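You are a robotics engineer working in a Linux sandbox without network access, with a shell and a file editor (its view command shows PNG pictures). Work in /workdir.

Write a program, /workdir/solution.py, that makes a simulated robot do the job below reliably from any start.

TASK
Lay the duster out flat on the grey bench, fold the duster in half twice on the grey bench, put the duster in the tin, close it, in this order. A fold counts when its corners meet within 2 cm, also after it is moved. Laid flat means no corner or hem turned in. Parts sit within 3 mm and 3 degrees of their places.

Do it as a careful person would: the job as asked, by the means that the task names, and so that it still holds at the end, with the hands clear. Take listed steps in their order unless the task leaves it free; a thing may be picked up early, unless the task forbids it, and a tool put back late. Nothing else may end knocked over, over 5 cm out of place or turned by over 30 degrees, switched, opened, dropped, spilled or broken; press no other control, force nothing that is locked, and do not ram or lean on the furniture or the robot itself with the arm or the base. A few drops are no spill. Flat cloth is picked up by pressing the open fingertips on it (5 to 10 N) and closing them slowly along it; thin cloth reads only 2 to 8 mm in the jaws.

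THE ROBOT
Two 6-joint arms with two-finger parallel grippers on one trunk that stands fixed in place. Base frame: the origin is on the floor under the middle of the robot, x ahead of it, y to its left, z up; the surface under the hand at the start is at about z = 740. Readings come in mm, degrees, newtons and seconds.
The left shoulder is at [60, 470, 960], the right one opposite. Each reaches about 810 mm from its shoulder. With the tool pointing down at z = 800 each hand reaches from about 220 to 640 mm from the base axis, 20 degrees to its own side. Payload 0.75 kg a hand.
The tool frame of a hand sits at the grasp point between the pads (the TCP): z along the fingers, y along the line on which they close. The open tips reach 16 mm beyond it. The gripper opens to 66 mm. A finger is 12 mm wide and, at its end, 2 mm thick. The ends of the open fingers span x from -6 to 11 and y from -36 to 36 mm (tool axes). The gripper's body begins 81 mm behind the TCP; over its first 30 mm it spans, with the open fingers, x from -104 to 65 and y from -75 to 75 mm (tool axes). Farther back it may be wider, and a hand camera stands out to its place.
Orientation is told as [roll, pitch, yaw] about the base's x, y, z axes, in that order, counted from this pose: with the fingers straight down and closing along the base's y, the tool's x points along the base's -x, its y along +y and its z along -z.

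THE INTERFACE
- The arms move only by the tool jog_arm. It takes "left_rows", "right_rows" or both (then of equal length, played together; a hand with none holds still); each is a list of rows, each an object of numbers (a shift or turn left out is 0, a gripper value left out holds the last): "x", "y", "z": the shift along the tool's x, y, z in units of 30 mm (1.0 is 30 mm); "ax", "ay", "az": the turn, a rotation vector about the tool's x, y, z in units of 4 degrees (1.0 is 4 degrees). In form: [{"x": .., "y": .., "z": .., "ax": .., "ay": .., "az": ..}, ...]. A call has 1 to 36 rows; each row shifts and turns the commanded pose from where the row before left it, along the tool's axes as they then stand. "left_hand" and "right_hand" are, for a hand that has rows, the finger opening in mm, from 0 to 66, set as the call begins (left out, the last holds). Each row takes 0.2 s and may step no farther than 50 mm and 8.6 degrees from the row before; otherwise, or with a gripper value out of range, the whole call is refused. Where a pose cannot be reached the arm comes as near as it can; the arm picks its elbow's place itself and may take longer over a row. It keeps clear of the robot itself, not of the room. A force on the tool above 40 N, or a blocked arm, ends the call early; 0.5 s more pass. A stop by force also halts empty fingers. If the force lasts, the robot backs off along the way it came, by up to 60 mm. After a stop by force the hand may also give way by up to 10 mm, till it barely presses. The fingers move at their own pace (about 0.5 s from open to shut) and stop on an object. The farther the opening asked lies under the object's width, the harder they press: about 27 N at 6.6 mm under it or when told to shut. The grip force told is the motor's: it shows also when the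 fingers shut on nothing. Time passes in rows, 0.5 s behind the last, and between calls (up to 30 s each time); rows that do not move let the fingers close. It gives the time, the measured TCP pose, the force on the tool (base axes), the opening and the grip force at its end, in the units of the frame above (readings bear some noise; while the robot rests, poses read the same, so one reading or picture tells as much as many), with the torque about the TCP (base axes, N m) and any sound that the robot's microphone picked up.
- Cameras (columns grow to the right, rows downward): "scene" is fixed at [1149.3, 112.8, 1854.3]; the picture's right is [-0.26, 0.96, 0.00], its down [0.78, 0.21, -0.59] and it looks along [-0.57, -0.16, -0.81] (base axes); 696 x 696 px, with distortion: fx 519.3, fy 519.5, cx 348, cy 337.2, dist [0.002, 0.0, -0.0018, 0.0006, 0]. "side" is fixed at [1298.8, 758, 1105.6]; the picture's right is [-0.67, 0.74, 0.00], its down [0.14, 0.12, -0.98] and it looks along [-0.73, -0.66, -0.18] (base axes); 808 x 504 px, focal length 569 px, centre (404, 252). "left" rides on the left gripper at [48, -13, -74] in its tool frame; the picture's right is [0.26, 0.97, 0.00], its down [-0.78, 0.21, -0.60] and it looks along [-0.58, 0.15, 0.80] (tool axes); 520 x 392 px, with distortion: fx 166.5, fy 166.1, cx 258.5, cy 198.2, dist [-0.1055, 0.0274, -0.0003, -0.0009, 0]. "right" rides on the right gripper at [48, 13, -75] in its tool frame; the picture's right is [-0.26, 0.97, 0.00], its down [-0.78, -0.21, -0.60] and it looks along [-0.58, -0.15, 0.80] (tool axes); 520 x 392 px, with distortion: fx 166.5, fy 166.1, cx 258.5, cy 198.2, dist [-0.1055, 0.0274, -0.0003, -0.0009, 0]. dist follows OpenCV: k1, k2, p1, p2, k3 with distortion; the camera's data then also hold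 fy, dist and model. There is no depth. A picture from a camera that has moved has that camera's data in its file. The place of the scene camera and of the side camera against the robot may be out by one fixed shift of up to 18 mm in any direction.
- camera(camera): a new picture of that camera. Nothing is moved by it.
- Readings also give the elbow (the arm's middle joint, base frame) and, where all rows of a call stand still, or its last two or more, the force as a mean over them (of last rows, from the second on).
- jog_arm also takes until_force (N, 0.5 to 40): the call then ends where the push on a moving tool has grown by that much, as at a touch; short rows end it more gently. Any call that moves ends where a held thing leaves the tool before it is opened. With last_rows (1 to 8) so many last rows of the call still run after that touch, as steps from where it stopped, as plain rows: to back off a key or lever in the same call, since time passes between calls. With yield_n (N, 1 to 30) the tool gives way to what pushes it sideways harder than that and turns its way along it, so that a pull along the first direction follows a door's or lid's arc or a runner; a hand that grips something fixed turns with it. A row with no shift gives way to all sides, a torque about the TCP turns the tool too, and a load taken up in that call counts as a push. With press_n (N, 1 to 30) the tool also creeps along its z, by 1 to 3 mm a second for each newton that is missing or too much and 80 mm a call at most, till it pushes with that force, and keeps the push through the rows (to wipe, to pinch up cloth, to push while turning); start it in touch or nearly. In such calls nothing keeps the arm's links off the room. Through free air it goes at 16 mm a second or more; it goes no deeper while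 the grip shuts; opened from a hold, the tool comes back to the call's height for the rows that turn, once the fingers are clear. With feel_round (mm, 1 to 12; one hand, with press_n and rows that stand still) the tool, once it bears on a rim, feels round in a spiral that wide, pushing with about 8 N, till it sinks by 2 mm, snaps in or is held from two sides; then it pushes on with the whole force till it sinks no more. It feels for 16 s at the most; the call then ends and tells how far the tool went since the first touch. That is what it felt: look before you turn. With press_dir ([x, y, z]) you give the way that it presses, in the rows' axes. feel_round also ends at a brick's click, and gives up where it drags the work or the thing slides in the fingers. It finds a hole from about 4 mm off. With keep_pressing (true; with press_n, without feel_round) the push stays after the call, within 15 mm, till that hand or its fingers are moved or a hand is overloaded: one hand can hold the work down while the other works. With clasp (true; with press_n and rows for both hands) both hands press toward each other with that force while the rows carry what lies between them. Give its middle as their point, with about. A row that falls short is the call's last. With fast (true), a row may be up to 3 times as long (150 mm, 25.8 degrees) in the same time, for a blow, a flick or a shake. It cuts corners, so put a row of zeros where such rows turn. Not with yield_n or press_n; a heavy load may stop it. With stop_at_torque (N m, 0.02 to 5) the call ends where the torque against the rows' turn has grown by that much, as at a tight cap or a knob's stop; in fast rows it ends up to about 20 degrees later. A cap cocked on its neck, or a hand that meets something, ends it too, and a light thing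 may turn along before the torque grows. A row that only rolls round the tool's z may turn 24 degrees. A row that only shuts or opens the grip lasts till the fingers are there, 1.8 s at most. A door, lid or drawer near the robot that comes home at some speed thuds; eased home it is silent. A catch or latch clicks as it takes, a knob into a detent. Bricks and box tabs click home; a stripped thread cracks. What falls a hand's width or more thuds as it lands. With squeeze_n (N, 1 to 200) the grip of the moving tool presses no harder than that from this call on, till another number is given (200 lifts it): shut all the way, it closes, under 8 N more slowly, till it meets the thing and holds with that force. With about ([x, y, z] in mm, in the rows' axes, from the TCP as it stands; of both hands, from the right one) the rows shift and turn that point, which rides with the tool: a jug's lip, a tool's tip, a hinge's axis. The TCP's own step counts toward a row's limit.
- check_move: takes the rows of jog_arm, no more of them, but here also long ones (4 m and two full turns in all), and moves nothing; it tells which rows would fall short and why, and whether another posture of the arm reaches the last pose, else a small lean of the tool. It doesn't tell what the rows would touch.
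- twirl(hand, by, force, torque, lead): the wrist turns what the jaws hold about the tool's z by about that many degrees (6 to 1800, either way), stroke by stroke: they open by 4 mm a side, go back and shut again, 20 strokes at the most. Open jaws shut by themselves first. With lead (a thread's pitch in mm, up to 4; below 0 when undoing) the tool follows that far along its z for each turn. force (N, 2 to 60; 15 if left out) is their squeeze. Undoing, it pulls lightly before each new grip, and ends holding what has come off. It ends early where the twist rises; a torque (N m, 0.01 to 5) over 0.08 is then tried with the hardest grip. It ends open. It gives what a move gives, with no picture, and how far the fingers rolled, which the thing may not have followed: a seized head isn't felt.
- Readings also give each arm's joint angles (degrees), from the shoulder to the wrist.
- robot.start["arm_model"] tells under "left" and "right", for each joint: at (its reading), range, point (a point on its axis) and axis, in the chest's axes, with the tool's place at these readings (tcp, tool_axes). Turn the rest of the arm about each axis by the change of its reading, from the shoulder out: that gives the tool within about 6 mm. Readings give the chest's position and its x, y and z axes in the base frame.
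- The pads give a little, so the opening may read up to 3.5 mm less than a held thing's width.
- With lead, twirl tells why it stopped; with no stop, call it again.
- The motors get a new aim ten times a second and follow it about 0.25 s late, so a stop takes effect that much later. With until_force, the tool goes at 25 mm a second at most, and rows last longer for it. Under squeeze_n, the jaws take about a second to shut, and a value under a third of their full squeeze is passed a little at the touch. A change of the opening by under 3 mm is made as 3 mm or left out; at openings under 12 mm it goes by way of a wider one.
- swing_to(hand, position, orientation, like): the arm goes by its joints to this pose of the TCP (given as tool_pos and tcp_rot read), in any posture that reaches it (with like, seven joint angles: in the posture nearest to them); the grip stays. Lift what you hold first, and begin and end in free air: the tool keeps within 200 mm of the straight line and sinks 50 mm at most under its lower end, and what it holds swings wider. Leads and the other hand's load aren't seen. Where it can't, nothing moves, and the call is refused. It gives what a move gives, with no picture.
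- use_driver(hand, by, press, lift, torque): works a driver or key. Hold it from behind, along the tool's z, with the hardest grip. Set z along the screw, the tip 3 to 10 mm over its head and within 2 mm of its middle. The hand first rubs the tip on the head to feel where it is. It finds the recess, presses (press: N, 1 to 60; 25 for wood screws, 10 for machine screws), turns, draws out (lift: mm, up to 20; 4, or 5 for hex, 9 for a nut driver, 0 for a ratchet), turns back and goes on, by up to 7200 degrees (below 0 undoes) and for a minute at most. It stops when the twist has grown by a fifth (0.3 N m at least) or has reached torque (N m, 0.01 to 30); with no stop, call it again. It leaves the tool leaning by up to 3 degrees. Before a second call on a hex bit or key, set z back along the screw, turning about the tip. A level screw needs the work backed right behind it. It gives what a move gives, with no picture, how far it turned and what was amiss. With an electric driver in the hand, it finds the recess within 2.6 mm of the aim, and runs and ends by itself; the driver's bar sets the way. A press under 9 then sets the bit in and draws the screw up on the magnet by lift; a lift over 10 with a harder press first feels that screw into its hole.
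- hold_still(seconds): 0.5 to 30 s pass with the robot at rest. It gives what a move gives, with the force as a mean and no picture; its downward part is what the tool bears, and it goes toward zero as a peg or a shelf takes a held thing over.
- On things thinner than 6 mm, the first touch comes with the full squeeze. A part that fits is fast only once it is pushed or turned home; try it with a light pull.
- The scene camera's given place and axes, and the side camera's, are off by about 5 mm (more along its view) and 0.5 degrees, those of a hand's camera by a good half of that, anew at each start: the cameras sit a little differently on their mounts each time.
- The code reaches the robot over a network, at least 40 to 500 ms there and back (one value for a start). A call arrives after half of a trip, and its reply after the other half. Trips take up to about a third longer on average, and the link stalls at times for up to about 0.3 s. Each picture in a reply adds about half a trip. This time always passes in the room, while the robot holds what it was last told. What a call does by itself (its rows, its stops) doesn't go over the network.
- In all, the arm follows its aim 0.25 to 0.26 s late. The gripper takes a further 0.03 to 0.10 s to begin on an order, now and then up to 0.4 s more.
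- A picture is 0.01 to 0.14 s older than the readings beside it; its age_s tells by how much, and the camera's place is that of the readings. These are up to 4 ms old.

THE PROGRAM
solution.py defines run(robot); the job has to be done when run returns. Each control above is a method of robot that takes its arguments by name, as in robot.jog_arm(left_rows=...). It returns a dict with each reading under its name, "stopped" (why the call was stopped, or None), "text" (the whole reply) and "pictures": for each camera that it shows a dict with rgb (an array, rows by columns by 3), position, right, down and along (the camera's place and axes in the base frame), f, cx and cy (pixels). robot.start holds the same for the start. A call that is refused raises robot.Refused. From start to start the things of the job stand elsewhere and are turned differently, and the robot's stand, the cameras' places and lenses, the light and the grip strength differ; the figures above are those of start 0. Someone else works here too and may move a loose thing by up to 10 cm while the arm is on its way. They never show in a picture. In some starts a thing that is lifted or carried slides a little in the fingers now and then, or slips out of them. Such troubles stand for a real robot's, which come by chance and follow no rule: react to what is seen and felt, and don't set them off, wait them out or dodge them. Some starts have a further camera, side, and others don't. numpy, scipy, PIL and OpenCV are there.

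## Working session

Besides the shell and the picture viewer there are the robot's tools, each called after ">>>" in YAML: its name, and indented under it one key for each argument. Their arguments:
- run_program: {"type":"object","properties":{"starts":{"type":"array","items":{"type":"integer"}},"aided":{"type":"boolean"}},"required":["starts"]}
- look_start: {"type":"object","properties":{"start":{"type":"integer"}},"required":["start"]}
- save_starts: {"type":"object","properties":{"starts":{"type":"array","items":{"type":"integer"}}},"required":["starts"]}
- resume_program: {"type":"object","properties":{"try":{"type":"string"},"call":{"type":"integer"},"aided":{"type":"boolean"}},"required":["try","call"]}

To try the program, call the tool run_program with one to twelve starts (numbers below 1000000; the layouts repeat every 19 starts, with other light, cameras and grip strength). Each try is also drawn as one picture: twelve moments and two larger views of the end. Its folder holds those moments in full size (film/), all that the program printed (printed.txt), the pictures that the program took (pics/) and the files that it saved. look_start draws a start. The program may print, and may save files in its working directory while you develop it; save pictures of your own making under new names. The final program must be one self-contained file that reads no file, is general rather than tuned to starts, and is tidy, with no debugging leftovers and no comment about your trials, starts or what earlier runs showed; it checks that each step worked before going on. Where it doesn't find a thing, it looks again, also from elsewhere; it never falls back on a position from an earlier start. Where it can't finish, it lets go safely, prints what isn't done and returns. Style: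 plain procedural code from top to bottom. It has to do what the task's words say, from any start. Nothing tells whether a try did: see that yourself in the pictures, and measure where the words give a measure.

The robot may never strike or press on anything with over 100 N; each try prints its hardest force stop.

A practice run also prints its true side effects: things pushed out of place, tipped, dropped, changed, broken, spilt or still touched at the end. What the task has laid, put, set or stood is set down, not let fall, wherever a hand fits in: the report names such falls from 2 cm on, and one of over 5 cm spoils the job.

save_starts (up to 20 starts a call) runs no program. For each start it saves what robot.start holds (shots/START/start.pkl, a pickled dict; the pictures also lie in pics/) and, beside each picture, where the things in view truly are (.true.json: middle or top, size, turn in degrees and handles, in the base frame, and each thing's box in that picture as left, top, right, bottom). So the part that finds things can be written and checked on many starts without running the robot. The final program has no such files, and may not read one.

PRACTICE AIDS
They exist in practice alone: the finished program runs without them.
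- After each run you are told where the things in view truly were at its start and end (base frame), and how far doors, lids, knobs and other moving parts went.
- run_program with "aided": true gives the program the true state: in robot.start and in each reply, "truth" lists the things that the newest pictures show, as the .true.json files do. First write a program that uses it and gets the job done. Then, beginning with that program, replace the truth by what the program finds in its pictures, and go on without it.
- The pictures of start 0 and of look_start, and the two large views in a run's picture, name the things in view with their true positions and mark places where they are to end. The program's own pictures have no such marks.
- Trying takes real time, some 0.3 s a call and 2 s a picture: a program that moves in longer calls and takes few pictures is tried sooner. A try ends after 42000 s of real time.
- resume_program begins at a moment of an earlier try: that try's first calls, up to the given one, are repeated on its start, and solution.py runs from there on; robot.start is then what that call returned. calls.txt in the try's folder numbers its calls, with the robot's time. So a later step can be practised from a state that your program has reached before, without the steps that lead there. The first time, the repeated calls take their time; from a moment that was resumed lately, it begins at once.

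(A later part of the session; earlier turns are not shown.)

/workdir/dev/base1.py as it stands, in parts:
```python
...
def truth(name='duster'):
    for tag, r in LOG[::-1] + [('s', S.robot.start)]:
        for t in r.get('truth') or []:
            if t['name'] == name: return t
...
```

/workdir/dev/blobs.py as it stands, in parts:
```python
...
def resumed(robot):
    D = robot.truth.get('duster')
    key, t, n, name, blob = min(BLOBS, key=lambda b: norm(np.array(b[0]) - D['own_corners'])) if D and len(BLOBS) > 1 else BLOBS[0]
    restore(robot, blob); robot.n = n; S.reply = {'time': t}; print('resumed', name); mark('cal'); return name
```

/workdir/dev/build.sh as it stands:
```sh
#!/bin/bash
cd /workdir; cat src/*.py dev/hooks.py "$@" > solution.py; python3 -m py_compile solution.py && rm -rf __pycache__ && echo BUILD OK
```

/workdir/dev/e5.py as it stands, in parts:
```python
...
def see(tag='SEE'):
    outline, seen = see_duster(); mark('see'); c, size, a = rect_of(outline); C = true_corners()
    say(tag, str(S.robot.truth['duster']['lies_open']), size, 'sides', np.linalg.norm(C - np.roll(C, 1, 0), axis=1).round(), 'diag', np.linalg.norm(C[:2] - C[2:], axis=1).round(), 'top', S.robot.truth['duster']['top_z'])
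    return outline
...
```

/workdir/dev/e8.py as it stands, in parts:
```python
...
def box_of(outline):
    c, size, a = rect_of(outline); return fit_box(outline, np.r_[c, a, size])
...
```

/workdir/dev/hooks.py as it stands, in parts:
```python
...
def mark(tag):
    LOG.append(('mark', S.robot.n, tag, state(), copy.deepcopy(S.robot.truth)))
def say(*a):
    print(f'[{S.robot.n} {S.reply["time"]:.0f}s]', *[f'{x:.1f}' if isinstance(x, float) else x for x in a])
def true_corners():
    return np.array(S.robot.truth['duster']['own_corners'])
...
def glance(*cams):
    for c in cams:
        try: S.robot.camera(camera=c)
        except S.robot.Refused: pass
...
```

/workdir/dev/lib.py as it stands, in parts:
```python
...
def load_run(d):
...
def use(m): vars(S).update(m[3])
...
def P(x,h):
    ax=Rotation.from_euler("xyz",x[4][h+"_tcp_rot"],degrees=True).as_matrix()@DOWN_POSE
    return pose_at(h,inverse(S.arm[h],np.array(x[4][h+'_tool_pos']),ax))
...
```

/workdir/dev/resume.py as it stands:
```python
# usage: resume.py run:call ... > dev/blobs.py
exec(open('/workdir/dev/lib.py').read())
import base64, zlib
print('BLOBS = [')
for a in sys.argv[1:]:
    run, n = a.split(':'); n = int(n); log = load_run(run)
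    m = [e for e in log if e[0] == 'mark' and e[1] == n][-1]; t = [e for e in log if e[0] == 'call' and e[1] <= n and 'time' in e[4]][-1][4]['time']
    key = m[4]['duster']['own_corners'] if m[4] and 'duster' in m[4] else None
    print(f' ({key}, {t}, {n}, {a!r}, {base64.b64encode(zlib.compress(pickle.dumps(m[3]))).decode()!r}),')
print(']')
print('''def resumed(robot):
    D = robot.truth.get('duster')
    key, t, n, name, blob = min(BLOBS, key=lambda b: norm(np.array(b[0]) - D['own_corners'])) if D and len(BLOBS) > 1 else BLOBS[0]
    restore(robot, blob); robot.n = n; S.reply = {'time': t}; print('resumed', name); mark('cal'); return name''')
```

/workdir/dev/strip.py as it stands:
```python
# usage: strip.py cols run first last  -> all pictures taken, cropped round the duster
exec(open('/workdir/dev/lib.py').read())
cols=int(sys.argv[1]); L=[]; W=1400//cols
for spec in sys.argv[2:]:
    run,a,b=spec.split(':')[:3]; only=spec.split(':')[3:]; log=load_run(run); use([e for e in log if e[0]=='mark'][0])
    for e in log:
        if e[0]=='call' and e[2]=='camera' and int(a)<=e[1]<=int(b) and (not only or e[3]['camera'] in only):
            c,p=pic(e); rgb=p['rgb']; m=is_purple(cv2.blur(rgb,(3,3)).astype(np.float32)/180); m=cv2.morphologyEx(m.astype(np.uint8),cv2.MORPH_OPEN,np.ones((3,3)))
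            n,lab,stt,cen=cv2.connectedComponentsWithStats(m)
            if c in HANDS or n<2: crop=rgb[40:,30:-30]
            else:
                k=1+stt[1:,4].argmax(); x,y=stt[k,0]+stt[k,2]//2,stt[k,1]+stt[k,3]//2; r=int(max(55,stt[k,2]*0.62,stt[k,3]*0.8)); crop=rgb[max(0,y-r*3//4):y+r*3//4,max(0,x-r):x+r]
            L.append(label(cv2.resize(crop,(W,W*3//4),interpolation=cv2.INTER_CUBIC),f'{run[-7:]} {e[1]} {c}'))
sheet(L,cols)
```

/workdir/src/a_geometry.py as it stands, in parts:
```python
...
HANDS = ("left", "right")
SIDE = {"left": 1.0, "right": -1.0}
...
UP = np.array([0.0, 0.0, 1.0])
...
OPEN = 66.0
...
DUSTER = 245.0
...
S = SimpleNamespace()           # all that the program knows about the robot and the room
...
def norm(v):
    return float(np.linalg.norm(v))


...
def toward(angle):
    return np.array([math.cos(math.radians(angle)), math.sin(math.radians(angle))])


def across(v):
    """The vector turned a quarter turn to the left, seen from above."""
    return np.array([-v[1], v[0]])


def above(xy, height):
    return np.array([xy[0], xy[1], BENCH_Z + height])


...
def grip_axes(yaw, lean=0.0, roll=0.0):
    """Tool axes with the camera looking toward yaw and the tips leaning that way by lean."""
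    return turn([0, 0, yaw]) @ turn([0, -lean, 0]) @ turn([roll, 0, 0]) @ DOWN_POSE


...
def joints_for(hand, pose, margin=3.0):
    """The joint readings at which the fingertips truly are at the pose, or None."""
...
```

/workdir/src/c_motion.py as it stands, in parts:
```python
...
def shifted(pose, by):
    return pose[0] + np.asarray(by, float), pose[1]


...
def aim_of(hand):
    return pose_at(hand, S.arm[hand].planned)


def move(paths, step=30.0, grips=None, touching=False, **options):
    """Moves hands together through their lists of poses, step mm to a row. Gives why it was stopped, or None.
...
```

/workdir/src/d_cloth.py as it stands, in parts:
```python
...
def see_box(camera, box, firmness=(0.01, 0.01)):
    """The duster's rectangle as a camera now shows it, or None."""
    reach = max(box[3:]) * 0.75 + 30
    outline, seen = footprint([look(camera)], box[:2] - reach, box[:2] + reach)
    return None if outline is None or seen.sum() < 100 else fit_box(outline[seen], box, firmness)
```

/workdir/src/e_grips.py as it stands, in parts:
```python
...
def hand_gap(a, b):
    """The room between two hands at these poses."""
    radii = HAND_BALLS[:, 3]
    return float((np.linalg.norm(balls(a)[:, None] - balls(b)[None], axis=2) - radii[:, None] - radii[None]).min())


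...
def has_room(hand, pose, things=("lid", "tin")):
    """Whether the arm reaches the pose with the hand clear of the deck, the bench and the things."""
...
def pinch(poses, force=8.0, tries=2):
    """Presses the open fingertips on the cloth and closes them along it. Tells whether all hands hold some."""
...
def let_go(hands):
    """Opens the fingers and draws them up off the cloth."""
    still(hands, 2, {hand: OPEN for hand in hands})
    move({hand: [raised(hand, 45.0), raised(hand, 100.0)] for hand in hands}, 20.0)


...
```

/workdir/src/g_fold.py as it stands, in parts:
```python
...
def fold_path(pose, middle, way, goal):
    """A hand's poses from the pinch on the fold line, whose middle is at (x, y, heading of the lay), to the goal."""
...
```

>>> resume_program:
  try: "021_start13"
  call: 210
  aided: true

```text
start 13: the program ran to its end; ended at 314 s after 26 calls; force stops 0; side effects: none; picture: runs/023_start13/film.png
truly, at the start (base frame, mm): duster middle [273.0, -1.0, 755.0], its own corners [[196.0, 92.0, 754.0], [280.0, 30.0, 741.0], [334.0, -120.0, 741.0], [377.0, 8.0, 741.0]], 39% lying open; grey bench top [480.0, 10.0, 740.0], turned -90.0 degrees; box top [281.0, -322.0, 744.0], turned -177.0 degrees; tin middle [281.0, -322.0, 762.0], turned -177.0 degrees; blue lid middle [282.0, 264.0, 757.0], turned -85.0 degrees
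truly, at the end (base frame, mm): duster middle [325.0, -5.0, 750.0], its own corners [[366.0, -79.0, 741.0], [401.0, -50.0, 741.0], [379.0, -48.0, 741.0], [363.0, -59.0, 741.0]], 29% lying open; grey bench top [480.0, 10.0, 740.0], turned -90.0 degrees; box top [281.0, -322.0, 744.0], turned -177.0 degrees; tin middle [281.0, -322.0, 762.0], turned -177.0 degrees; blue lid middle [277.0, 424.0, 757.0], turned -85.0 degrees
resumed 021_start13:210
[210 287s] gap 38.2
[218 297s] hang [406  26 769 394  30 757 340  22 766 336  23 767] pairs [17.  4. 70. 55.] max 70.0 top 921.0
[224 303s] 2.2
[226 303s] both [405  26 769 389  57 758 361  23 763 359  24 764] pairs [37.  2. 46. 44.] max 46.0 top 922.0
[226 303s] gap 23.7 94.8
[229 306s] level [484 -59 778 476 -37 750 437 -57 762 429 -61 776] pairs [36. 17. 55. 45.] max 59.0 top 889.0
[231 310s] laid [353 -79 743 399 -53 741 377 -52 741 362 -59 741] pairs [53. 17. 22. 22.] max 53.0 top 794.0
[236 314s] F2 [366 -79 741 401 -50 741 379 -48 741 363 -59 741] pairs [45. 19. 20. 22.] max 45.0 top 777.0
wall 303
```

```bash
cd /workdir && python3 dev/strip.py 5 023_start13:211:260
```

```text
(no output)
```

View /workdir/pics/m.png

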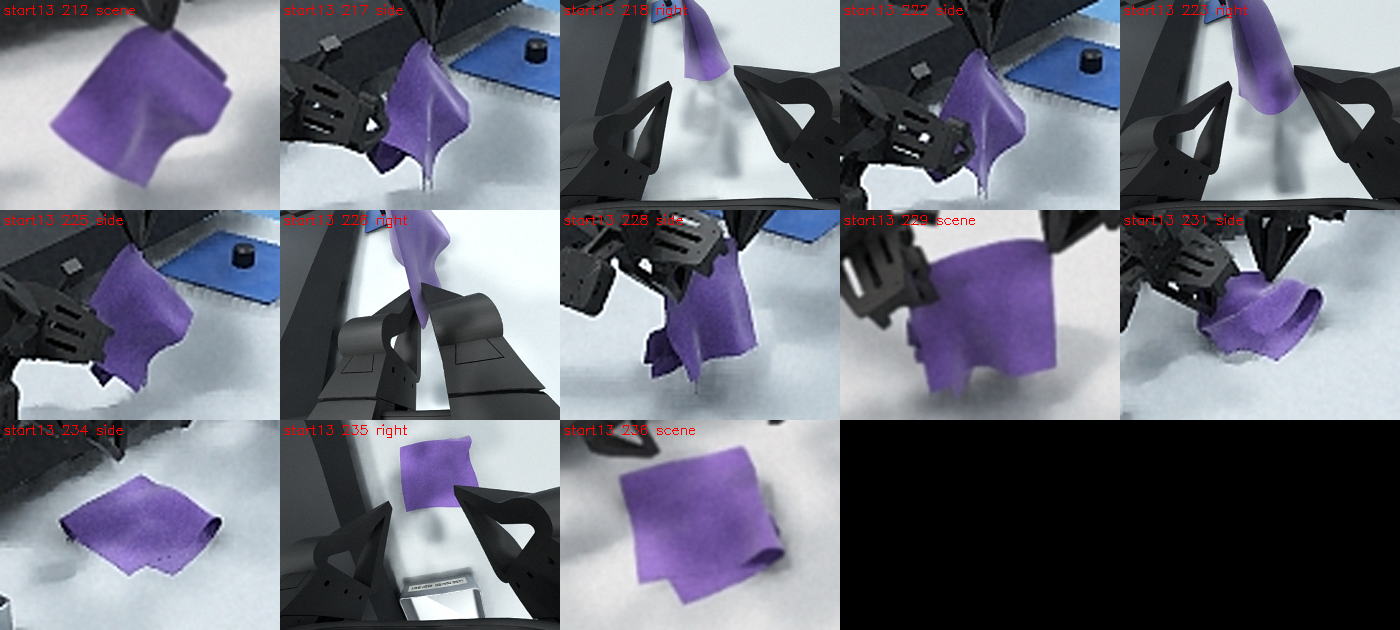

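```bash
cd /workdir && cat > dev/t18.py <<'E'
exec(open('/workdir/dev/lib.py').read())
log=load_run('021_start13'); use([e for e in log if e[0]=='mark'][0])
S.things['tin']=np.array([430,-240,20.]); S.things['lid']=np.array([400,430,0.])
LE=(0,12,-12,20,-20,28,-28,36,-36)
def ok(h,pts,yaw): return [l for l in LE if all(has_room(h,(above(p[:2],p[2]),grip_axes(yaw,l))) for p in pts)]
for beta in (0,15,30):
  for c in ((360,0),(375,0),(360,25),(375,25)):
    c=np.array(c,float); u=toward(beta); v=across(u); out=f'b{beta} c{c}'
    for lay in (1,-1):
        r=[]
        for h in HANDS:
            e=c+SIDE[h]*106*u+lay*61*v
            pts=[np.r_[e-lay*135*v,112],np.r_[e,8]]
            L=ok(h,pts,beta)+ok(h,pts,beta-180*SIDE[h]); r.append(min(L,key=abs) if L else None)
        out+=f' lay{lay}:{r}'
    r=[]
    for h in HANDS:
        e=c+SIDE[h]*48*v; pts=[np.r_[e-108*u,0],np.r_[e-108*u,90],np.r_[e,70],np.r_[e+145*u,9]]
        r.append(ok(h,pts,beta+90*SIDE[h]))
    print(out,'| f2',r)
E
python3 dev/t18.py
```

```text
b0 c[360.   0.] lay1:[None, 0] lay-1:[None, 0] | f2 [[], []]
b0 c[375.   0.] lay1:[None, 0] lay-1:[None, 0] | f2 [[-20, -28], [-20, -28]]
b0 c[360.  25.] lay1:[36, None] lay-1:[None, None] | f2 [[], []]
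b0 c[375.  25.] lay1:[-36, None] lay-1:[None, None] | f2 [[-12, -20, -28], [-28]]
b15 c[360.   0.] lay1:[None, 0] lay-1:[None, 0] | f2 [[], []]
b15 c[375.   0.] lay1:[None, 0] lay-1:[None, 0] | f2 [[], []]
b15 c[360.  25.] lay1:[None, 0] lay-1:[None, 0] | f2 [[], []]
b15 c[375.  25.] lay1:[None, 0] lay-1:[None, 0] | f2 [[], []]
b30 c[360.   0.] lay1:[None, 0] lay-1:[None, 0] | f2 [[], []]
b30 c[375.   0.] lay1:[None, 0] lay-1:[None, 0] | f2 [[], []]
b30 c[360.  25.] lay1:[None, 0] lay-1:[None, 0] | f2 [[], []]
b30 c[375.  25.] lay1:[None, 0] lay-1:[None, 0] | f2 [[], []]
```

```bash
cd /workdir && python3 - <<'E'
exec(open('/workdir/dev/lib.py').read())
for run,a,b in (('015_start17',112,125),('017_start13',191,200),('018_start13',191,202)):
    log=load_run(run); use([e for e in log if e[0]=='mark'][0]); print(run)
    for e in log:
        if e[0]=='call' and a<=e[1]<=b and e[2]!='camera':
            p=P(e,'left'); r=e[4]
            print(e[1],(p[0]-[0,0,740]).round(1),'roll',round(p[1][2,1]*57.3,1),'F',r['left_wrist_force'],'M',r['left_moment'],'g',r['left_finger_gap'],r['left_grip_force'])
E
```

```text
015_start17
112 [345.2  85.9   5.5] roll -0.7 F [1.5, 0.2, 1.8] M [0.04, 0.02, 0.02] g 55.4 0.0
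113 [346.8  84.4   4.8] roll -1.2 F [-1.9, 3.7, 11.0] M [-0.27, 0.05, -0.05] g 55.0 0.1
114 [347.5  83.5   4.3] roll -1.9 F [-1.8, 1.3, 6.3] M [-0.2, 0.02, -0.09] g 55.4 0.1
115 [347.6  82.9   4.3] roll -2.3 F [-4.4, 0.7, 13.4] M [0.52, 0.21, 0.23] g 56.4 1.8
116 [348.4  81.5   4.5] roll -1.6 F [-3.1, 5.3, 11.9] M [-0.27, 0.05, -0.03] g 55.0 0.1
117 [348.4  81.1   4.5] roll -2.2 F [-1.1, -2.8, 8.5] M [0.23, 0.12, 0.09] g 55.3 0.1
118 [350.7  75.5   4.6] roll -2.2 F [-2.7, 5.5, 11.4] M [-0.19, 0.03, 0.02] g 41.4 0.1
120 [351.7  68.7   4.7] roll -1.9 F [-2.2, 6.6, 11.6] M [-0.17, -0.03, -0.01] g 28.4 0.1
122 [352.5  62.3   5.1] roll -2.0 F [-1.6, 6.6, 10.3] M [-0.09, 0.02, 0.03] g 14.3 0.1
124 [352.6  56.9   5.2] roll -2.1 F [-1.7, 5.3, 9.7] M [-0.04, -0.02, -0.01] g 7.0 4.6
125 [349.3  54.7  10.1] roll -0.6 F [-1.1, 2.4, 0.0] M [-0.04, -0.03, 0.02] g 2.8 20.8
017_start13
191 [332.4 -65.5   3.7] roll -0.4 F [0.2, -1.2, 3.2] M [0.1, 0.05, 0.03] g 50.2 0.0
192 [332.7 -66.1   3.4] roll -0.4 F [-2.9, 8.2, 11.3] M [0.33, 0.11, 0.09] g 50.5 1.8
193 [333.7 -68.    3.5] roll 0.3 F [-0.7, 3.1, 8.1] M [0.3, 0.08, 0.05] g 50.5 1.4
194 [334.4 -68.8   3.1] roll 0.7 F [-2.9, 7.0, 8.9] M [0.22, 0.04, 0.02] g 50.5 1.4
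195 [334.3 -68.8   2.9] roll 1.3 F [-4.4, 9.1, 9.2] M [0.02, 0.03, 0.02] g 50.2 0.9
196 [333.7 -66.7   3.1] roll 0.6 F [2.9, -7.4, 6.1] M [0.2, -0.01, -0.05] g 36.9 0.0
197 [333.3 -61.9   3.5] roll 0.1 F [1.1, -6.8, 6.6] M [0.15, 0.04, -0.03] g 24.2 0.1
198 [333.  -57.1   3.4] roll -0.2 F [1.2, -6.3, 7.3] M [0.01, 0.0, -0.05] g 12.4 0.0
199 [332.5 -54.2   3.4] roll -0.3 F [1.6, -6.8, 8.1] M [-0.01, 0.01, -0.01] g 1.9 27.0
200 [330.2 -44.2   3.6] roll -1.4 F [2.2, -6.6, 3.5] M [0.04, 0.01, 0.0] g 1.9 26.9
018_start13
191 [333.2 -64.    9. ] roll -0.1 F [-0.6, 0.7, -1.8] M [-0.03, 0.02, -0.03] g 49.9 0.0
192 [333.5 -68.8   6.9] roll -0.8 F [-3.4, 7.2, 1.7] M [0.02, 0.07, 0.02] g 49.9 0.1
193 [335.1 -72.7   4.2] roll -1.3 F [-3.5, 7.8, 11.1] M [0.36, 0.09, 0.07] g 50.5 1.1
194 [334.9 -72.9   3.7] roll -0.3 F [-3.1, 8.7, 8.6] M [0.22, 0.02, 0.0] g 50.5 0.8
195 [335.  -72.9   3.6] roll -0.1 F [-2.0, 5.0, 10.5] M [0.34, 0.07, 0.07] g 50.5 1.6
196 [335.2 -72.6   3. ] roll 1.0 F [-1.8, 6.6, 9.1] M [0.2, 0.0, 0.01] g 50.2 1.2
197 [335.1 -72.7   2.9] roll 1.0 F [-2.7, 8.0, 9.5] M [0.26, 0.01, 0.01] g 50.5 1.4
198 [334.9 -70.3   3.3] roll 0.4 F [1.9, -7.8, 5.5] M [0.14, 0.04, -0.03] g 37.2 0.1
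199 [333.8 -65.3   3.6] roll 0.2 F [0.9, -5.5, 6.4] M [0.02, -0.02, -0.06] g 24.5 0.2
200 [333.6 -61.1   3.4] roll -0.1 F [1.8, -7.8, 8.4] M [0.1, 0.03, 0.01] g 12.7 0.0
201 [333.2 -56.9   3.5] roll -0.3 F [2.2, -7.2, 8.6] M [0.01, 0.0, 0.03] g 1.9 27.1
202 [328.1 -39.1   4.3] roll -0.1 F [2.8, -6.4, -1.8] M [0.07, -0.04, -0.07] g 1.9 26.9
```

```bash
cd /workdir && python3 dev/resume.py 016_start13:175 > dev/blobs.py; cat > dev/e9.py <<'E'
def corners(tag):
    C = true_corners(); D = np.linalg.norm(C[:, None] - C[None], axis=2)
    say(tag, C.astype(int).ravel(), 'pairs', D[[0, 2, 0, 1], [1, 3, 3, 2]].round(), 'max', D.max().round(), 'top', S.robot.truth['duster']['top_z'])
back = lambda p, by: shifted(p, -by * p[1][:, 2])
def body(robot):
    resumed(robot); a = 14.7
    poses = {h: (above(aim_of(h)[0], 0), aim_of(h)[1]) for h in HANDS}; mid = np.r_[np.mean([p[0][:2] for p in poses.values()], 0), a]
    paths = {h: fold_path(poses[h], mid, 0, np.array([445., 30., 0.])) for h in HANDS}
    move(paths, 14.0); let_go(HANDS); box = box_of(see('F1')); corners('F1'); h = 'left'
    move({h: (above(box[:2], 120), grip_axes(box[2], 0))}, 40.0, {h: OPEN})
    box = see_box(h, np.r_[box[:4], DUSTER]); say(box); u = toward(box[2]); S.x = box; mark('seen')
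    pose = above(box[:2] + u * (box[3] / 2 - 3), 0), grip_axes(box[2], 0)
    pinch({h: pose}, 9.0, 1); glance('side', h); corners('got'); mark('got')
    look_from = above(box[:2] + [0, -170], 70), grip_axes(90, 45)
    move({h: [shifted(pose, np.r_[-u * 5, 80]), shifted(pose, np.r_[-u * 15, 110])], 'right': [shifted(look_from, 60 * UP), look_from]}, 16.0); glance('side', 'right'); corners('110'); mark('110')
    move({h: shifted(pose, np.r_[-u * 20, 130])}, 12.0); glance('side', 'right'); corners('130'); mark('130')
    move({h: shifted(pose, np.r_[-u * 20, 150])}, 12.0); glance('side', 'right'); corners('150')
E
dev/build.sh dev/blobs.py dev/e5.py dev/e8.py dev/e9.py;  python3 - <<'E'
exec(open('/workdir/dev/lib.py').read())
log=load_run('021_start13'); use([e for e in log if e[0]=='mark'][0])
p=above((385,-140),70),grip_axes(90,45); print(joints_for('right',p), has_room('right',p))
for M in ((430,30),(450,30),(460,50)):
 for az in (180,200):
  d=toward(az); p1=above(M,125),grip_axes(az-180,0); cs,sn=toward(35); s = np.r_[d * cs, -sn]; n = np.r_[d * sn, cs]
  out=[]
  for lean in (35,45):
    p2=p1[0]+8*UP+s*75-n*24,grip_axes(az,-lean); b=shifted(p2,-50*p2[1][:,2]); q=joints_for('right',p2)
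    out.append((round(hand_gap(p1,p2)),bool(has_room('right',p2)),bool(has_room('right',b)),None if q is None else q[3:].round()))
  print(M,az,has_room('left',p1),out)
E
```

```text
BUILD OK
[  28.6   26.1  116.    76.7   36.5 -125.6] True
(430, 30) 180 True [(5, True, True, array([-38.,  54., -95.])), (19, True, True, array([-52.,  54., -82.]))]
(430, 30) 200 True [(5, True, True, array([ -40.,   34., -108.])), (19, True, True, array([-64.,  31., -84.]))]
(450, 30) 180 True [(5, True, True, array([-37.,  54., -97.])), (19, True, True, array([-51.,  53., -84.]))]
(450, 30) 200 True [(5, True, True, array([ -39.,   34., -112.])), (19, True, True, array([-63.,  30., -87.]))]
(460, 50) 180 True [(5, True, True, array([ -35.,   59., -101.])), (19, True, True, array([-49.,  56., -89.]))]
(460, 50) 200 True [(5, True, True, array([ -36.,   37., -115.])), (19, True, True, array([-58.,  32., -93.]))]
```

```bash
cd /workdir; ls; wc -l src/* dev/*.py; cat dev/e9.py
```

```text
dev
pics
runs
shots
solution.py
src
start0
   239 src/a_geometry.py
   209 src/b_things.py
   166 src/c_motion.py
   105 src/d_cloth.py
   171 src/e_grips.py
   156 src/f_flatten.py
    13 src/g_fold.py
   116 src/h_lid.py
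    42 dev/base0.py
    27 dev/base1.py
     7 dev/blobs.py
    71 dev/cal0.py
    23 dev/cal1.py
    59 dev/cal2.py
    47 dev/e1.py
    45 dev/e2.py
    44 dev/e3.py
    29 dev/e4.py
    44 dev/e5.py
    14 dev/e6.py
    14 dev/e7.py
    19 dev/e8.py
    17 dev/e9.py
    22 dev/geo0.py
    62 dev/hooks.py
    42 dev/lib.py
    20 dev/mont.py
    14 dev/resume.py
    14 dev/sees.py
    14 dev/strip.py
     9 dev/t1.py
    13 dev/t10.py
    16 dev/t11.py
    14 dev/t12.py
     8 dev/t13.py
    18 dev/t14.py
    20 dev/t15.py
    20 dev/t16.py
    18 dev/t17.py
    20 dev/t18.py
    22 dev/t2.py
    23 dev/t3.py
    18 dev/t4.py
    18 dev/t5.py
    27 dev/t6.py
    21 dev/t7.py
    14 dev/t8.py
     4 dev/t9.py
     1 dev/v.py
  2169 total
def corners(tag):
    C = true_corners(); D = np.linalg.norm(C[:, None] - C[None], axis=2)
    say(tag, C.astype(int).ravel(), 'pairs', D[[0, 2, 0, 1], [1, 3, 3, 2]].round(), 'max', D.max().round(), 'top', S.robot.truth['duster']['top_z'])
back = lambda p, by: shifted(p, -by * p[1][:, 2])
def body(robot):
    resumed(robot); a = 14.7
    poses = {h: (above(aim_of(h)[0], 0), aim_of(h)[1]) for h in HANDS}; mid = np.r_[np.mean([p[0][:2] for p in poses.values()], 0), a]
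    paths = {h: fold_path(poses[h], mid, 0, np.array([445., 30., 0.])) for h in HANDS}
    move(paths, 14.0); let_go(HANDS); box = box_of(see('F1')); corners('F1'); h = 'left'
    move({h: (above(box[:2], 120), grip_axes(box[2], 0))}, 40.0, {h: OPEN})
    box = see_box(h, np.r_[box[:4], DUSTER]); say(box); u = toward(box[2]); S.x = box; mark('seen')
    pose = above(box[:2] + u * (box[3] / 2 - 3), 0), grip_axes(box[2], 0)
    pinch({h: pose}, 9.0, 1); glance('side', h); corners('got'); mark('got')
    look_from = above(box[:2] + [0, -170], 70), grip_axes(90, 45)
    move({h: [shifted(pose, np.r_[-u * 5, 80]), shifted(pose, np.r_[-u * 15, 110])], 'right': [shifted(look_from, 60 * UP), look_from]}, 16.0); glance('side', 'right'); corners('110'); mark('110')
    move({h: shifted(pose, np.r_[-u * 20, 130])}, 12.0); glance('side', 'right'); corners('130'); mark('130')
    move({h: shifted(pose, np.r_[-u * 20, 150])}, 12.0); glance('side', 'right'); corners('150')
```

```bash
cd /workdir; cat src/a_geometry.py src/c_motion.py
```

```text
"""Lays the duster flat, folds it twice, puts it in the tin and closes the tin.

Lengths are in mm and angles in degrees, in the robot's base frame. A pose is a pair
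(place of the fingertips' middle, tool axes as columns).
"""
import math
from types import SimpleNamespace

import cv2
import numpy as np
from scipy.ndimage import gaussian_filter1d
from scipy.spatial.transform import Rotation

HANDS = ("left", "right")
SIDE = {"left": 1.0, "right": -1.0}
JOINTS = [0, 1, 3, 4, 5, 6]
UP = np.array([0.0, 0.0, 1.0])
DOWN_POSE = np.diag([-1.0, 1.0, -1.0])
TIP = np.array([3.0, 0.0, 16.0])            # the middle between the fingertips, in tool axes
OPEN = 66.0

BENCH_Z = 740.0
BENCH_HALF = (342.0, 592.0)
LID_HALF, LID_TOP, LID_PLATE = 87.0, 9.0, 4.0
TIN_HALF, TIN_INSIDE, TIN_HEIGHT, TIN_FLOOR = 85.0, 82.0, 43.5, 4.0
DUSTER = 245.0

FINGER_EDGES = (((6.5, 33.0, 16.0), (0.5, 33.0, 16.0), (0, -1, 0)),        # tool axes: from, to, outward
                ((-1.7, 33.0, 13.0), (-5.9, 33.0, -9.0), (-1, -0.5, 0)),
                ((8.9, 37.0, 13.0), (13.1, 44.0, -6.0), (1, 0, 0.3)))

S = SimpleNamespace()           # all that the program knows about the robot and the room


class Trouble(Exception):
    """The job cannot be carried on."""


# ---------------------------------------------------------------- geometry

def unit(v):
    v = np.asarray(v, float)
    return v / (np.linalg.norm(v, axis=-1, keepdims=True) + 1e-12)


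def norm(v):
    return float(np.linalg.norm(v))


def wrap(angle, period=360.0):
    return (angle + period / 2) % period - period / 2


def heading(v):
    return math.degrees(math.atan2(v[1], v[0]))


def toward(angle):
    return np.array([math.cos(math.radians(angle)), math.sin(math.radians(angle))])


def across(v):
    """The vector turned a quarter turn to the left, seen from above."""
    return np.array([-v[1], v[0]])


def above(xy, height):
    return np.array([xy[0], xy[1], BENCH_Z + height])


def turn(vector):
    return cv2.Rodrigues(np.radians(np.asarray(vector, float)))[0]


def turn_between(a, b):
    """The rotation vector that takes axes a to axes b."""
    return Rotation.from_matrix(b @ a.T).as_rotvec(degrees=True)


def grip_axes(yaw, lean=0.0, roll=0.0):
    """Tool axes with the camera looking toward yaw and the tips leaning that way by lean."""
    return turn([0, 0, yaw]) @ turn([0, -lean, 0]) @ turn([roll, 0, 0]) @ DOWN_POSE


# ---------------------------------------------------------------- the arms' kinematics

def load_arm(hand, start):
    model, chest = start["arm_model"][hand], np.array(start["chest position"], float)
    u, _, vt = np.linalg.svd(np.array(model["tool_axes"], float).T)
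    arm = SimpleNamespace(
        at=np.array(model["at"], float)[JOINTS], limits=np.array(model["range"], float)[JOINTS],
        points=np.array(model["point"], float)[JOINTS] + chest,
        axes=unit(np.array(model["axis"], float)[JOINTS]),
        tcp=np.array(model["tcp"], float) + chest, tool=u @ vt,
        offset=np.zeros(6), mount_error=np.zeros(6))
    picture = start["pictures"][hand]
    arm.mount = (arm.tool.T @ (picture["position"] - arm.tcp), arm.tool.T @ camera_axes(picture).T)
    return arm


def forward(arm, q):
    """TCP, tool axes and their change with each joint (mm and degrees a degree)."""
    rot, shift, axes, points = np.eye(3), np.zeros(3), [], []
    for axis, point, angle in zip(arm.axes, arm.points, q - arm.at):
        axes.append(rot @ axis)
        points.append(rot @ point + shift)
        step = turn(axis * angle)
        shift, rot = shift + rot @ (point - step @ point), rot @ step
    tcp = rot @ arm.tcp + shift
    rates = np.vstack([np.radians(np.cross(axes, tcp - np.array(points))).T, np.array(axes).T])
    return tcp, rot @ arm.tool, rates


def inverse(arm, tcp, axes):
    """Joint angles, elbow up, for a TCP pose; None where the arm does not reach it."""
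    shoulder, elbow, wrist = arm.points[1], arm.points[2], arm.points[4]
    upper, fore = norm(elbow - shoulder), norm(wrist - elbow)

    def outline(reach):
        span = norm(reach)
        rise = math.asin(reach[2] / span) + math.acos((upper**2 + span**2 - fore**2) / (2 * upper * span))
        bend = math.acos((upper**2 + fore**2 - span**2) / (2 * upper * fore))
        return np.array([heading(reach) * arm.axes[0][2], -math.degrees(rise), -math.degrees(bend)])

    reach = tcp - axes @ arm.tool.T @ (arm.tcp - wrist) - shoulder
    if not 100 < norm(reach) < upper + fore - 1:
        return None
    q = arm.at.copy()
    q[:3] += outline(reach) - outline(wrist - shoulder)
    q[3:] = 0.0, 90.0, 0.0
    _, now, rates = forward(arm, q)
    along, sideways, pointing = rates[3:, 3], rates[3:, 4], axes[:, 2]
    q[4] = math.degrees(math.acos(np.clip(pointing @ along * np.sign(along @ reach), -1, 1)))
    flat = unit(pointing - along * (pointing @ along))
    q[3] = math.degrees(math.atan2(np.cross(now[:, 2], flat) @ along, now[:, 2] @ flat))
    _, now, rates = forward(arm, q)
    q[5] = turn_between(now, axes) @ rates[3:, 5]
    for _ in range(2):
        place, now, rates = forward(arm, q)
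        q += np.linalg.lstsq(rates, np.r_[tcp - place, turn_between(now, axes)], rcond=1e-4)[0]
    return q


def joints_for(hand, pose, margin=3.0):
    """The joint readings at which the fingertips truly are at the pose, or None."""
    arm = S.arm[hand]
    q = inverse(arm, pose[0] - pose[1] @ TIP, pose[1])
    if q is None:
        return None
    q = q - arm.offset
    inside = (q > arm.limits[:, 0] + margin) & (q < arm.limits[:, 1] - margin)
    return q if inside.all() and q[4] > 12 and abs(q[3]) < 100 else None


def pose_at(hand, q):
    """Where the fingertips truly are at these joint readings."""
    tcp, axes, _ = forward(S.arm[hand], q + S.arm[hand].offset)
    return tcp + axes @ TIP, axes


# ---------------------------------------------------------------- cameras

def camera_axes(picture):
    u, _, vt = np.linalg.svd(np.array([picture["right"], picture["down"], picture["along"]], float))
    return u @ vt


def make_view(name, picture):
    """A picture with its colours scaled so that the bench is white, and its camera."""
    rgb = picture["rgb"].astype(np.float32)
    soft = cv2.GaussianBlur(rgb, (0, 0), 2).reshape(-1, 3)[::5]
    low, high = soft.min(1), soft.max(1)
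    grey = (low > 80) & (high < 1.35 * low) & (soft[:, 1] > 0.94 * soft[:, 0])
    white = np.median(soft[grey], 0) if grey.sum() > 200 else np.full(3, 180.0)
    view = SimpleNamespace(
        name=name, image=rgb / white.astype(np.float32), q=None,
        told=(np.array(picture["position"], float), camera_axes(picture).T),
        focal=np.array([picture["f"], picture.get("fy", picture["f"])], float),
        middle=np.array([picture["cx"], picture["cy"]], float),
        dist=np.array(picture.get("dist", np.zeros(5)), float))
    if name in HANDS:
        place, axes = S.arm[name].mount
        tool = view.told[1] @ axes.T
        view.q = inverse(S.arm[name], view.told[0] - tool @ place, tool)
    place_camera(view)
    return view


def place_camera(view, play=0.0):
    """Sets the view's true place and axes from the calibration."""
    if view.name in HANDS:
        arm = S.arm[view.name]
        tcp, tool, rates = forward(arm, view.q + arm.offset + play)
        view.place = tcp + tool @ (arm.mount[0] + arm.mount_error[:3])
        view.axes = tool @ turn(arm.mount_error[3:]) @ arm.mount[1]
        view.tcp, view.tool = tcp, tool
        view.rates = np.vstack([rates[:3] + np.radians(np.cross(rates[3:].T, view.place - tcp)).T, rates[3:]])
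    else:
        view.place = view.told[0] + S.scene_error[:3]
        view.axes = turn(S.scene_error[3:]) @ view.told[1]


def project(view, points):
    local = (np.asarray(points, float) - view.place) @ view.axes
    depth = np.maximum(local[..., 2], 1e-3)
    x, y = np.clip(local[..., 0] / depth, -4, 4), np.clip(local[..., 1] / depth, -4, 4)
    k1, k2, p1, p2, k3 = view.dist
    r2 = x * x + y * y
    gain = 1 + r2 * (k1 + r2 * (k2 + r2 * k3))
    bent = [x * gain + 2 * p1 * x * y + p2 * (r2 + 2 * x * x), y * gain + 2 * p2 * x * y + p1 * (r2 + 2 * y * y)]
    return np.stack(bent, -1) * view.focal + view.middle


def sample(image, pixels):
    pixels = pixels.astype(np.float32)
    return cv2.remap(image, pixels[..., 0], pixels[..., 1], cv2.INTER_LINEAR)


def plan_view(view, low, high, height, step):
    """The picture as seen from above on a level plane: rows run along x, columns along y."""
    x, y = np.meshgrid(np.arange(low[0], high[0], step), np.arange(low[1], high[1], step), indexing="ij")
    return sample(view.image, project(view, np.stack([x, y, np.full(x.shape, BENCH_Z + height)], -1)))


def is_grey(c, least=0.55):
    return (c.min(-1) > least) & (c.max(-1) < 1.25 * c.min(-1))


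def is_blue(c):
    return (c[..., 2] > 1.5 * c[..., 0]) & (c[..., 1] > 1.12 * c[..., 0]) & (c[..., 2] > 0.3)


def is_dark(c):
    return c.max(-1) < 0.36


def is_purple(c):
    return (c[..., 0] > 1.08 * c[..., 1] + 0.01) & (c[..., 2] > 1.3 * c[..., 1] + 0.03)



# ---------------------------------------------------------------- moving the arms

SAG = np.array([0.0, 0.27, 0.2, 0.6, 0.0, -0.35])       # a joint's reading less its command, without friction
STICK = np.array([0.25, 0.5, 0.42, 0.17, 0.17, 0.25])   # how far a joint trails its command


def take(reply):
    """Stores the readings of a reply."""
    S.reply = reply
    for hand in HANDS:
        arm = S.arm[hand]
        axes = Rotation.from_euler("xyz", reply[hand + "_tcp_rot"], degrees=True).as_matrix() @ DOWN_POSE
        q = inverse(arm, np.array(reply[hand + "_tool_pos"], float), axes)
        arm.q = np.array(reply[hand + "_joint angles"], float)[JOINTS] if q is None else q
        arm.gap = reply[hand + "_finger_gap"]
        arm.force = np.array(reply.get(hand + "_mean force") or reply[hand + "_wrist_force"], float)
        arm.moment = np.array(reply[hand + "_moment"], float)
    return reply


def pose_of(hand):
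    return pose_at(hand, S.arm[hand].q)


def shifted(pose, by):
    return pose[0] + np.asarray(by, float), pose[1]


def turned(pose, by):
    return pose[0], turn(by) @ pose[1]


def between(a, b, share):
    return a[0] + share * (b[0] - a[0]), turn(share * turn_between(a[1], b[1])) @ a[1]


def rows_between(a, b, step, spin):
    return max(1, math.ceil(norm(b[0] - a[0]) / step), math.ceil(norm(turn_between(a[1], b[1])) / spin))


def row_from(a, b):
    shift, spin = a[1].T @ (b[0] - a[0]) / 30, a[1].T @ turn_between(a[1], b[1]) / 4
    return dict(zip(("x", "y", "z", "ax", "ay", "az"), map(float, np.r_[shift, spin])))


def joint_leg(hand, q, goal, count):
    """Joint readings along the straight line to a pose or, where that leaves the reach, by the joints."""
    end, start = joints_for(hand, goal, 0.0), pose_at(hand, q)
    if end is None:
        raise Trouble(f"the {hand} hand cannot reach {np.round(goal[0])}")
    leg = [joints_for(hand, between(start, goal, i / count), 0.0) for i in range(1, count)] + [end]
    if any(point is None for point in leg):
        return [q + (end - q) * (i + 1) / count for i in range(count)]
    return leg


def plan_rows(tracks):
    """Rows that take the arms along their joint readings, each joint led by as much as it trails."""
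    rows = {hand: [] for hand in tracks}
    for points in zip(*tracks.values()):
        steps = {}
        for hand, q in zip(tracks, points):
            arm = S.arm[hand]
            last = forward(arm, arm.planned - SAG + STICK * arm.lead)
            arm.planned, arm.lead = q, np.clip(arm.lead + (q - arm.planned) / 0.08, -1, 1)
            steps[hand] = last, forward(arm, q - SAG + STICK * arm.lead)
        count = max(rows_between(*step, 48.0, 8.3) for step in steps.values())
        for hand, step in steps.items():
            rows[hand] += [row_from(between(*step, i / count), between(*step, (i + 1) / count)) for i in range(count)]
    return rows


def aim_of(hand):
    return pose_at(hand, S.arm[hand].planned)


def move(paths, step=30.0, grips=None, touching=False, **options):
    """Moves hands together through their lists of poses, step mm to a row. Gives why it was stopped, or None.
    Unless a hand is touching something, its next move starts from where it has got to."""
    paths = {hand: [aim_of(hand)] + (path if isinstance(path, list) else [path]) for hand, path in paths.items()}
    tracks = {hand: [S.arm[hand].planned] for hand in paths}
    for k in range(1, max(map(len, paths.values()))):
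        legs = {hand: (path[min(k, len(path)) - 1], path[min(k, len(path) - 1)]) for hand, path in paths.items()}
        count = max(rows_between(*leg, step, 6.5) for leg in legs.values())
        for hand, leg in legs.items():
            tracks[hand] += joint_leg(hand, tracks[hand][-1], leg[1], count)
    rows = plan_rows({hand: track[1:] for hand, track in tracks.items()})
    options.update({hand + "_hand": float(gap) for hand, gap in (grips or {}).items()})
    stopped = None
    for first in range(0, max(map(len, rows.values())), 36):
        if not stopped:
            part = {hand + "_rows": rows[hand][first:first + 36] for hand in rows}
            stopped = take(S.robot.jog_arm(**part, **options))["stopped"]
    for hand in paths:
        if stopped or not touching:
            S.arm[hand].planned = S.arm[hand].q
    return stopped


def still(hands, count=1, grips=None, **options):
    """Rows that do not move: for the fingers, for pressing and for a steady force reading."""
    options.update({hand + "_hand": float(gap) for hand, gap in (grips or {}).items()})
    return take(S.robot.jog_arm(**{hand + "_rows": [{}] * count for hand in hands}, **options))


def settle(goals, within=1.5, tries=3):
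    """Corrects what the soft joints leave over."""
    for _ in range(tries):
        off = {hand: goal for hand, goal in goals.items() if norm(pose_of(hand)[0] - goal[0]) > within}
        if not off:
            break
        move(off)


def look(camera):
    return make_view(camera, S.robot.camera(camera=camera)["pictures"][camera])


def within_reach(hand, pose):
    """The pose or, if the arm does not reach it, the nearest one on the way to the parking place."""
    for share in np.arange(0.0, 1.0, 0.04):
        if joints_for(hand, between(pose, parked(hand), share), 2.0) is not None:
            return between(pose, parked(hand), share)
    return parked(hand)


def raised(hand, by):
    return within_reach(hand, shifted(aim_of(hand), by * UP))


def begin(robot):
    S.robot, S.scene_error = robot, np.zeros(6)
    S.arm = {hand: load_arm(hand, robot.start) for hand in HANDS}
    take(robot.start)
    for arm in S.arm.values():
        arm.planned, arm.lead = arm.q, np.zeros(6)


def parked(hand):
    return above((300.0, 330.0 * SIDE[hand]), 260.0), grip_axes(-30.0 * SIDE[hand])


def park(hands=HANDS):
    """Takes the hands up and out of the scene camera's view of the work."""
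    away = [hand for hand in hands if norm(aim_of(hand)[0] - parked(hand)[0]) > 25]
    if away:
        move({hand: [raised(hand, max(0.0, BENCH_Z + 100 - aim_of(hand)[0][2])), parked(hand)] for hand in away}, 40.0)


def calibrate():
    """Looks at the lid, the tin and the bench from several postures and fits the arms and cameras to them."""
    scene = make_view("scene", S.robot.start["pictures"]["scene"])
    S.things = {"bench": find_bench(scene)}
    S.things.update(lid=find_lid(scene), tin=find_tin(scene))
    views = [scene] + [make_view(hand, S.robot.start["pictures"][hand]) for hand in HANDS]
    for dx, dy, height, yaw, lean in ((0, 0, 195, 0, 0), (0, -60, 145, 85, 0), (20, -40, 145, 0, 25), (0, 40, 125, -90, 0),
                                      (-20, 60, 145, -130, 0), (-60, -120, 145, -30, 10)):
        goals = {}
        for hand, name in zip(HANDS, ("lid", "tin")):
            x, y = min(S.things[name][0], 470.0) + dx, max(SIDE[hand] * S.things[name][1], 260.0) + dy
            goals[hand] = above((x, SIDE[hand] * y), height), grip_axes(SIDE[hand] * yaw, lean)
        move({hand: [goal, goal] for hand, goal in goals.items()}, 38.0)
        views += [look(hand) for hand in HANDS]
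    return adjust(views)
```

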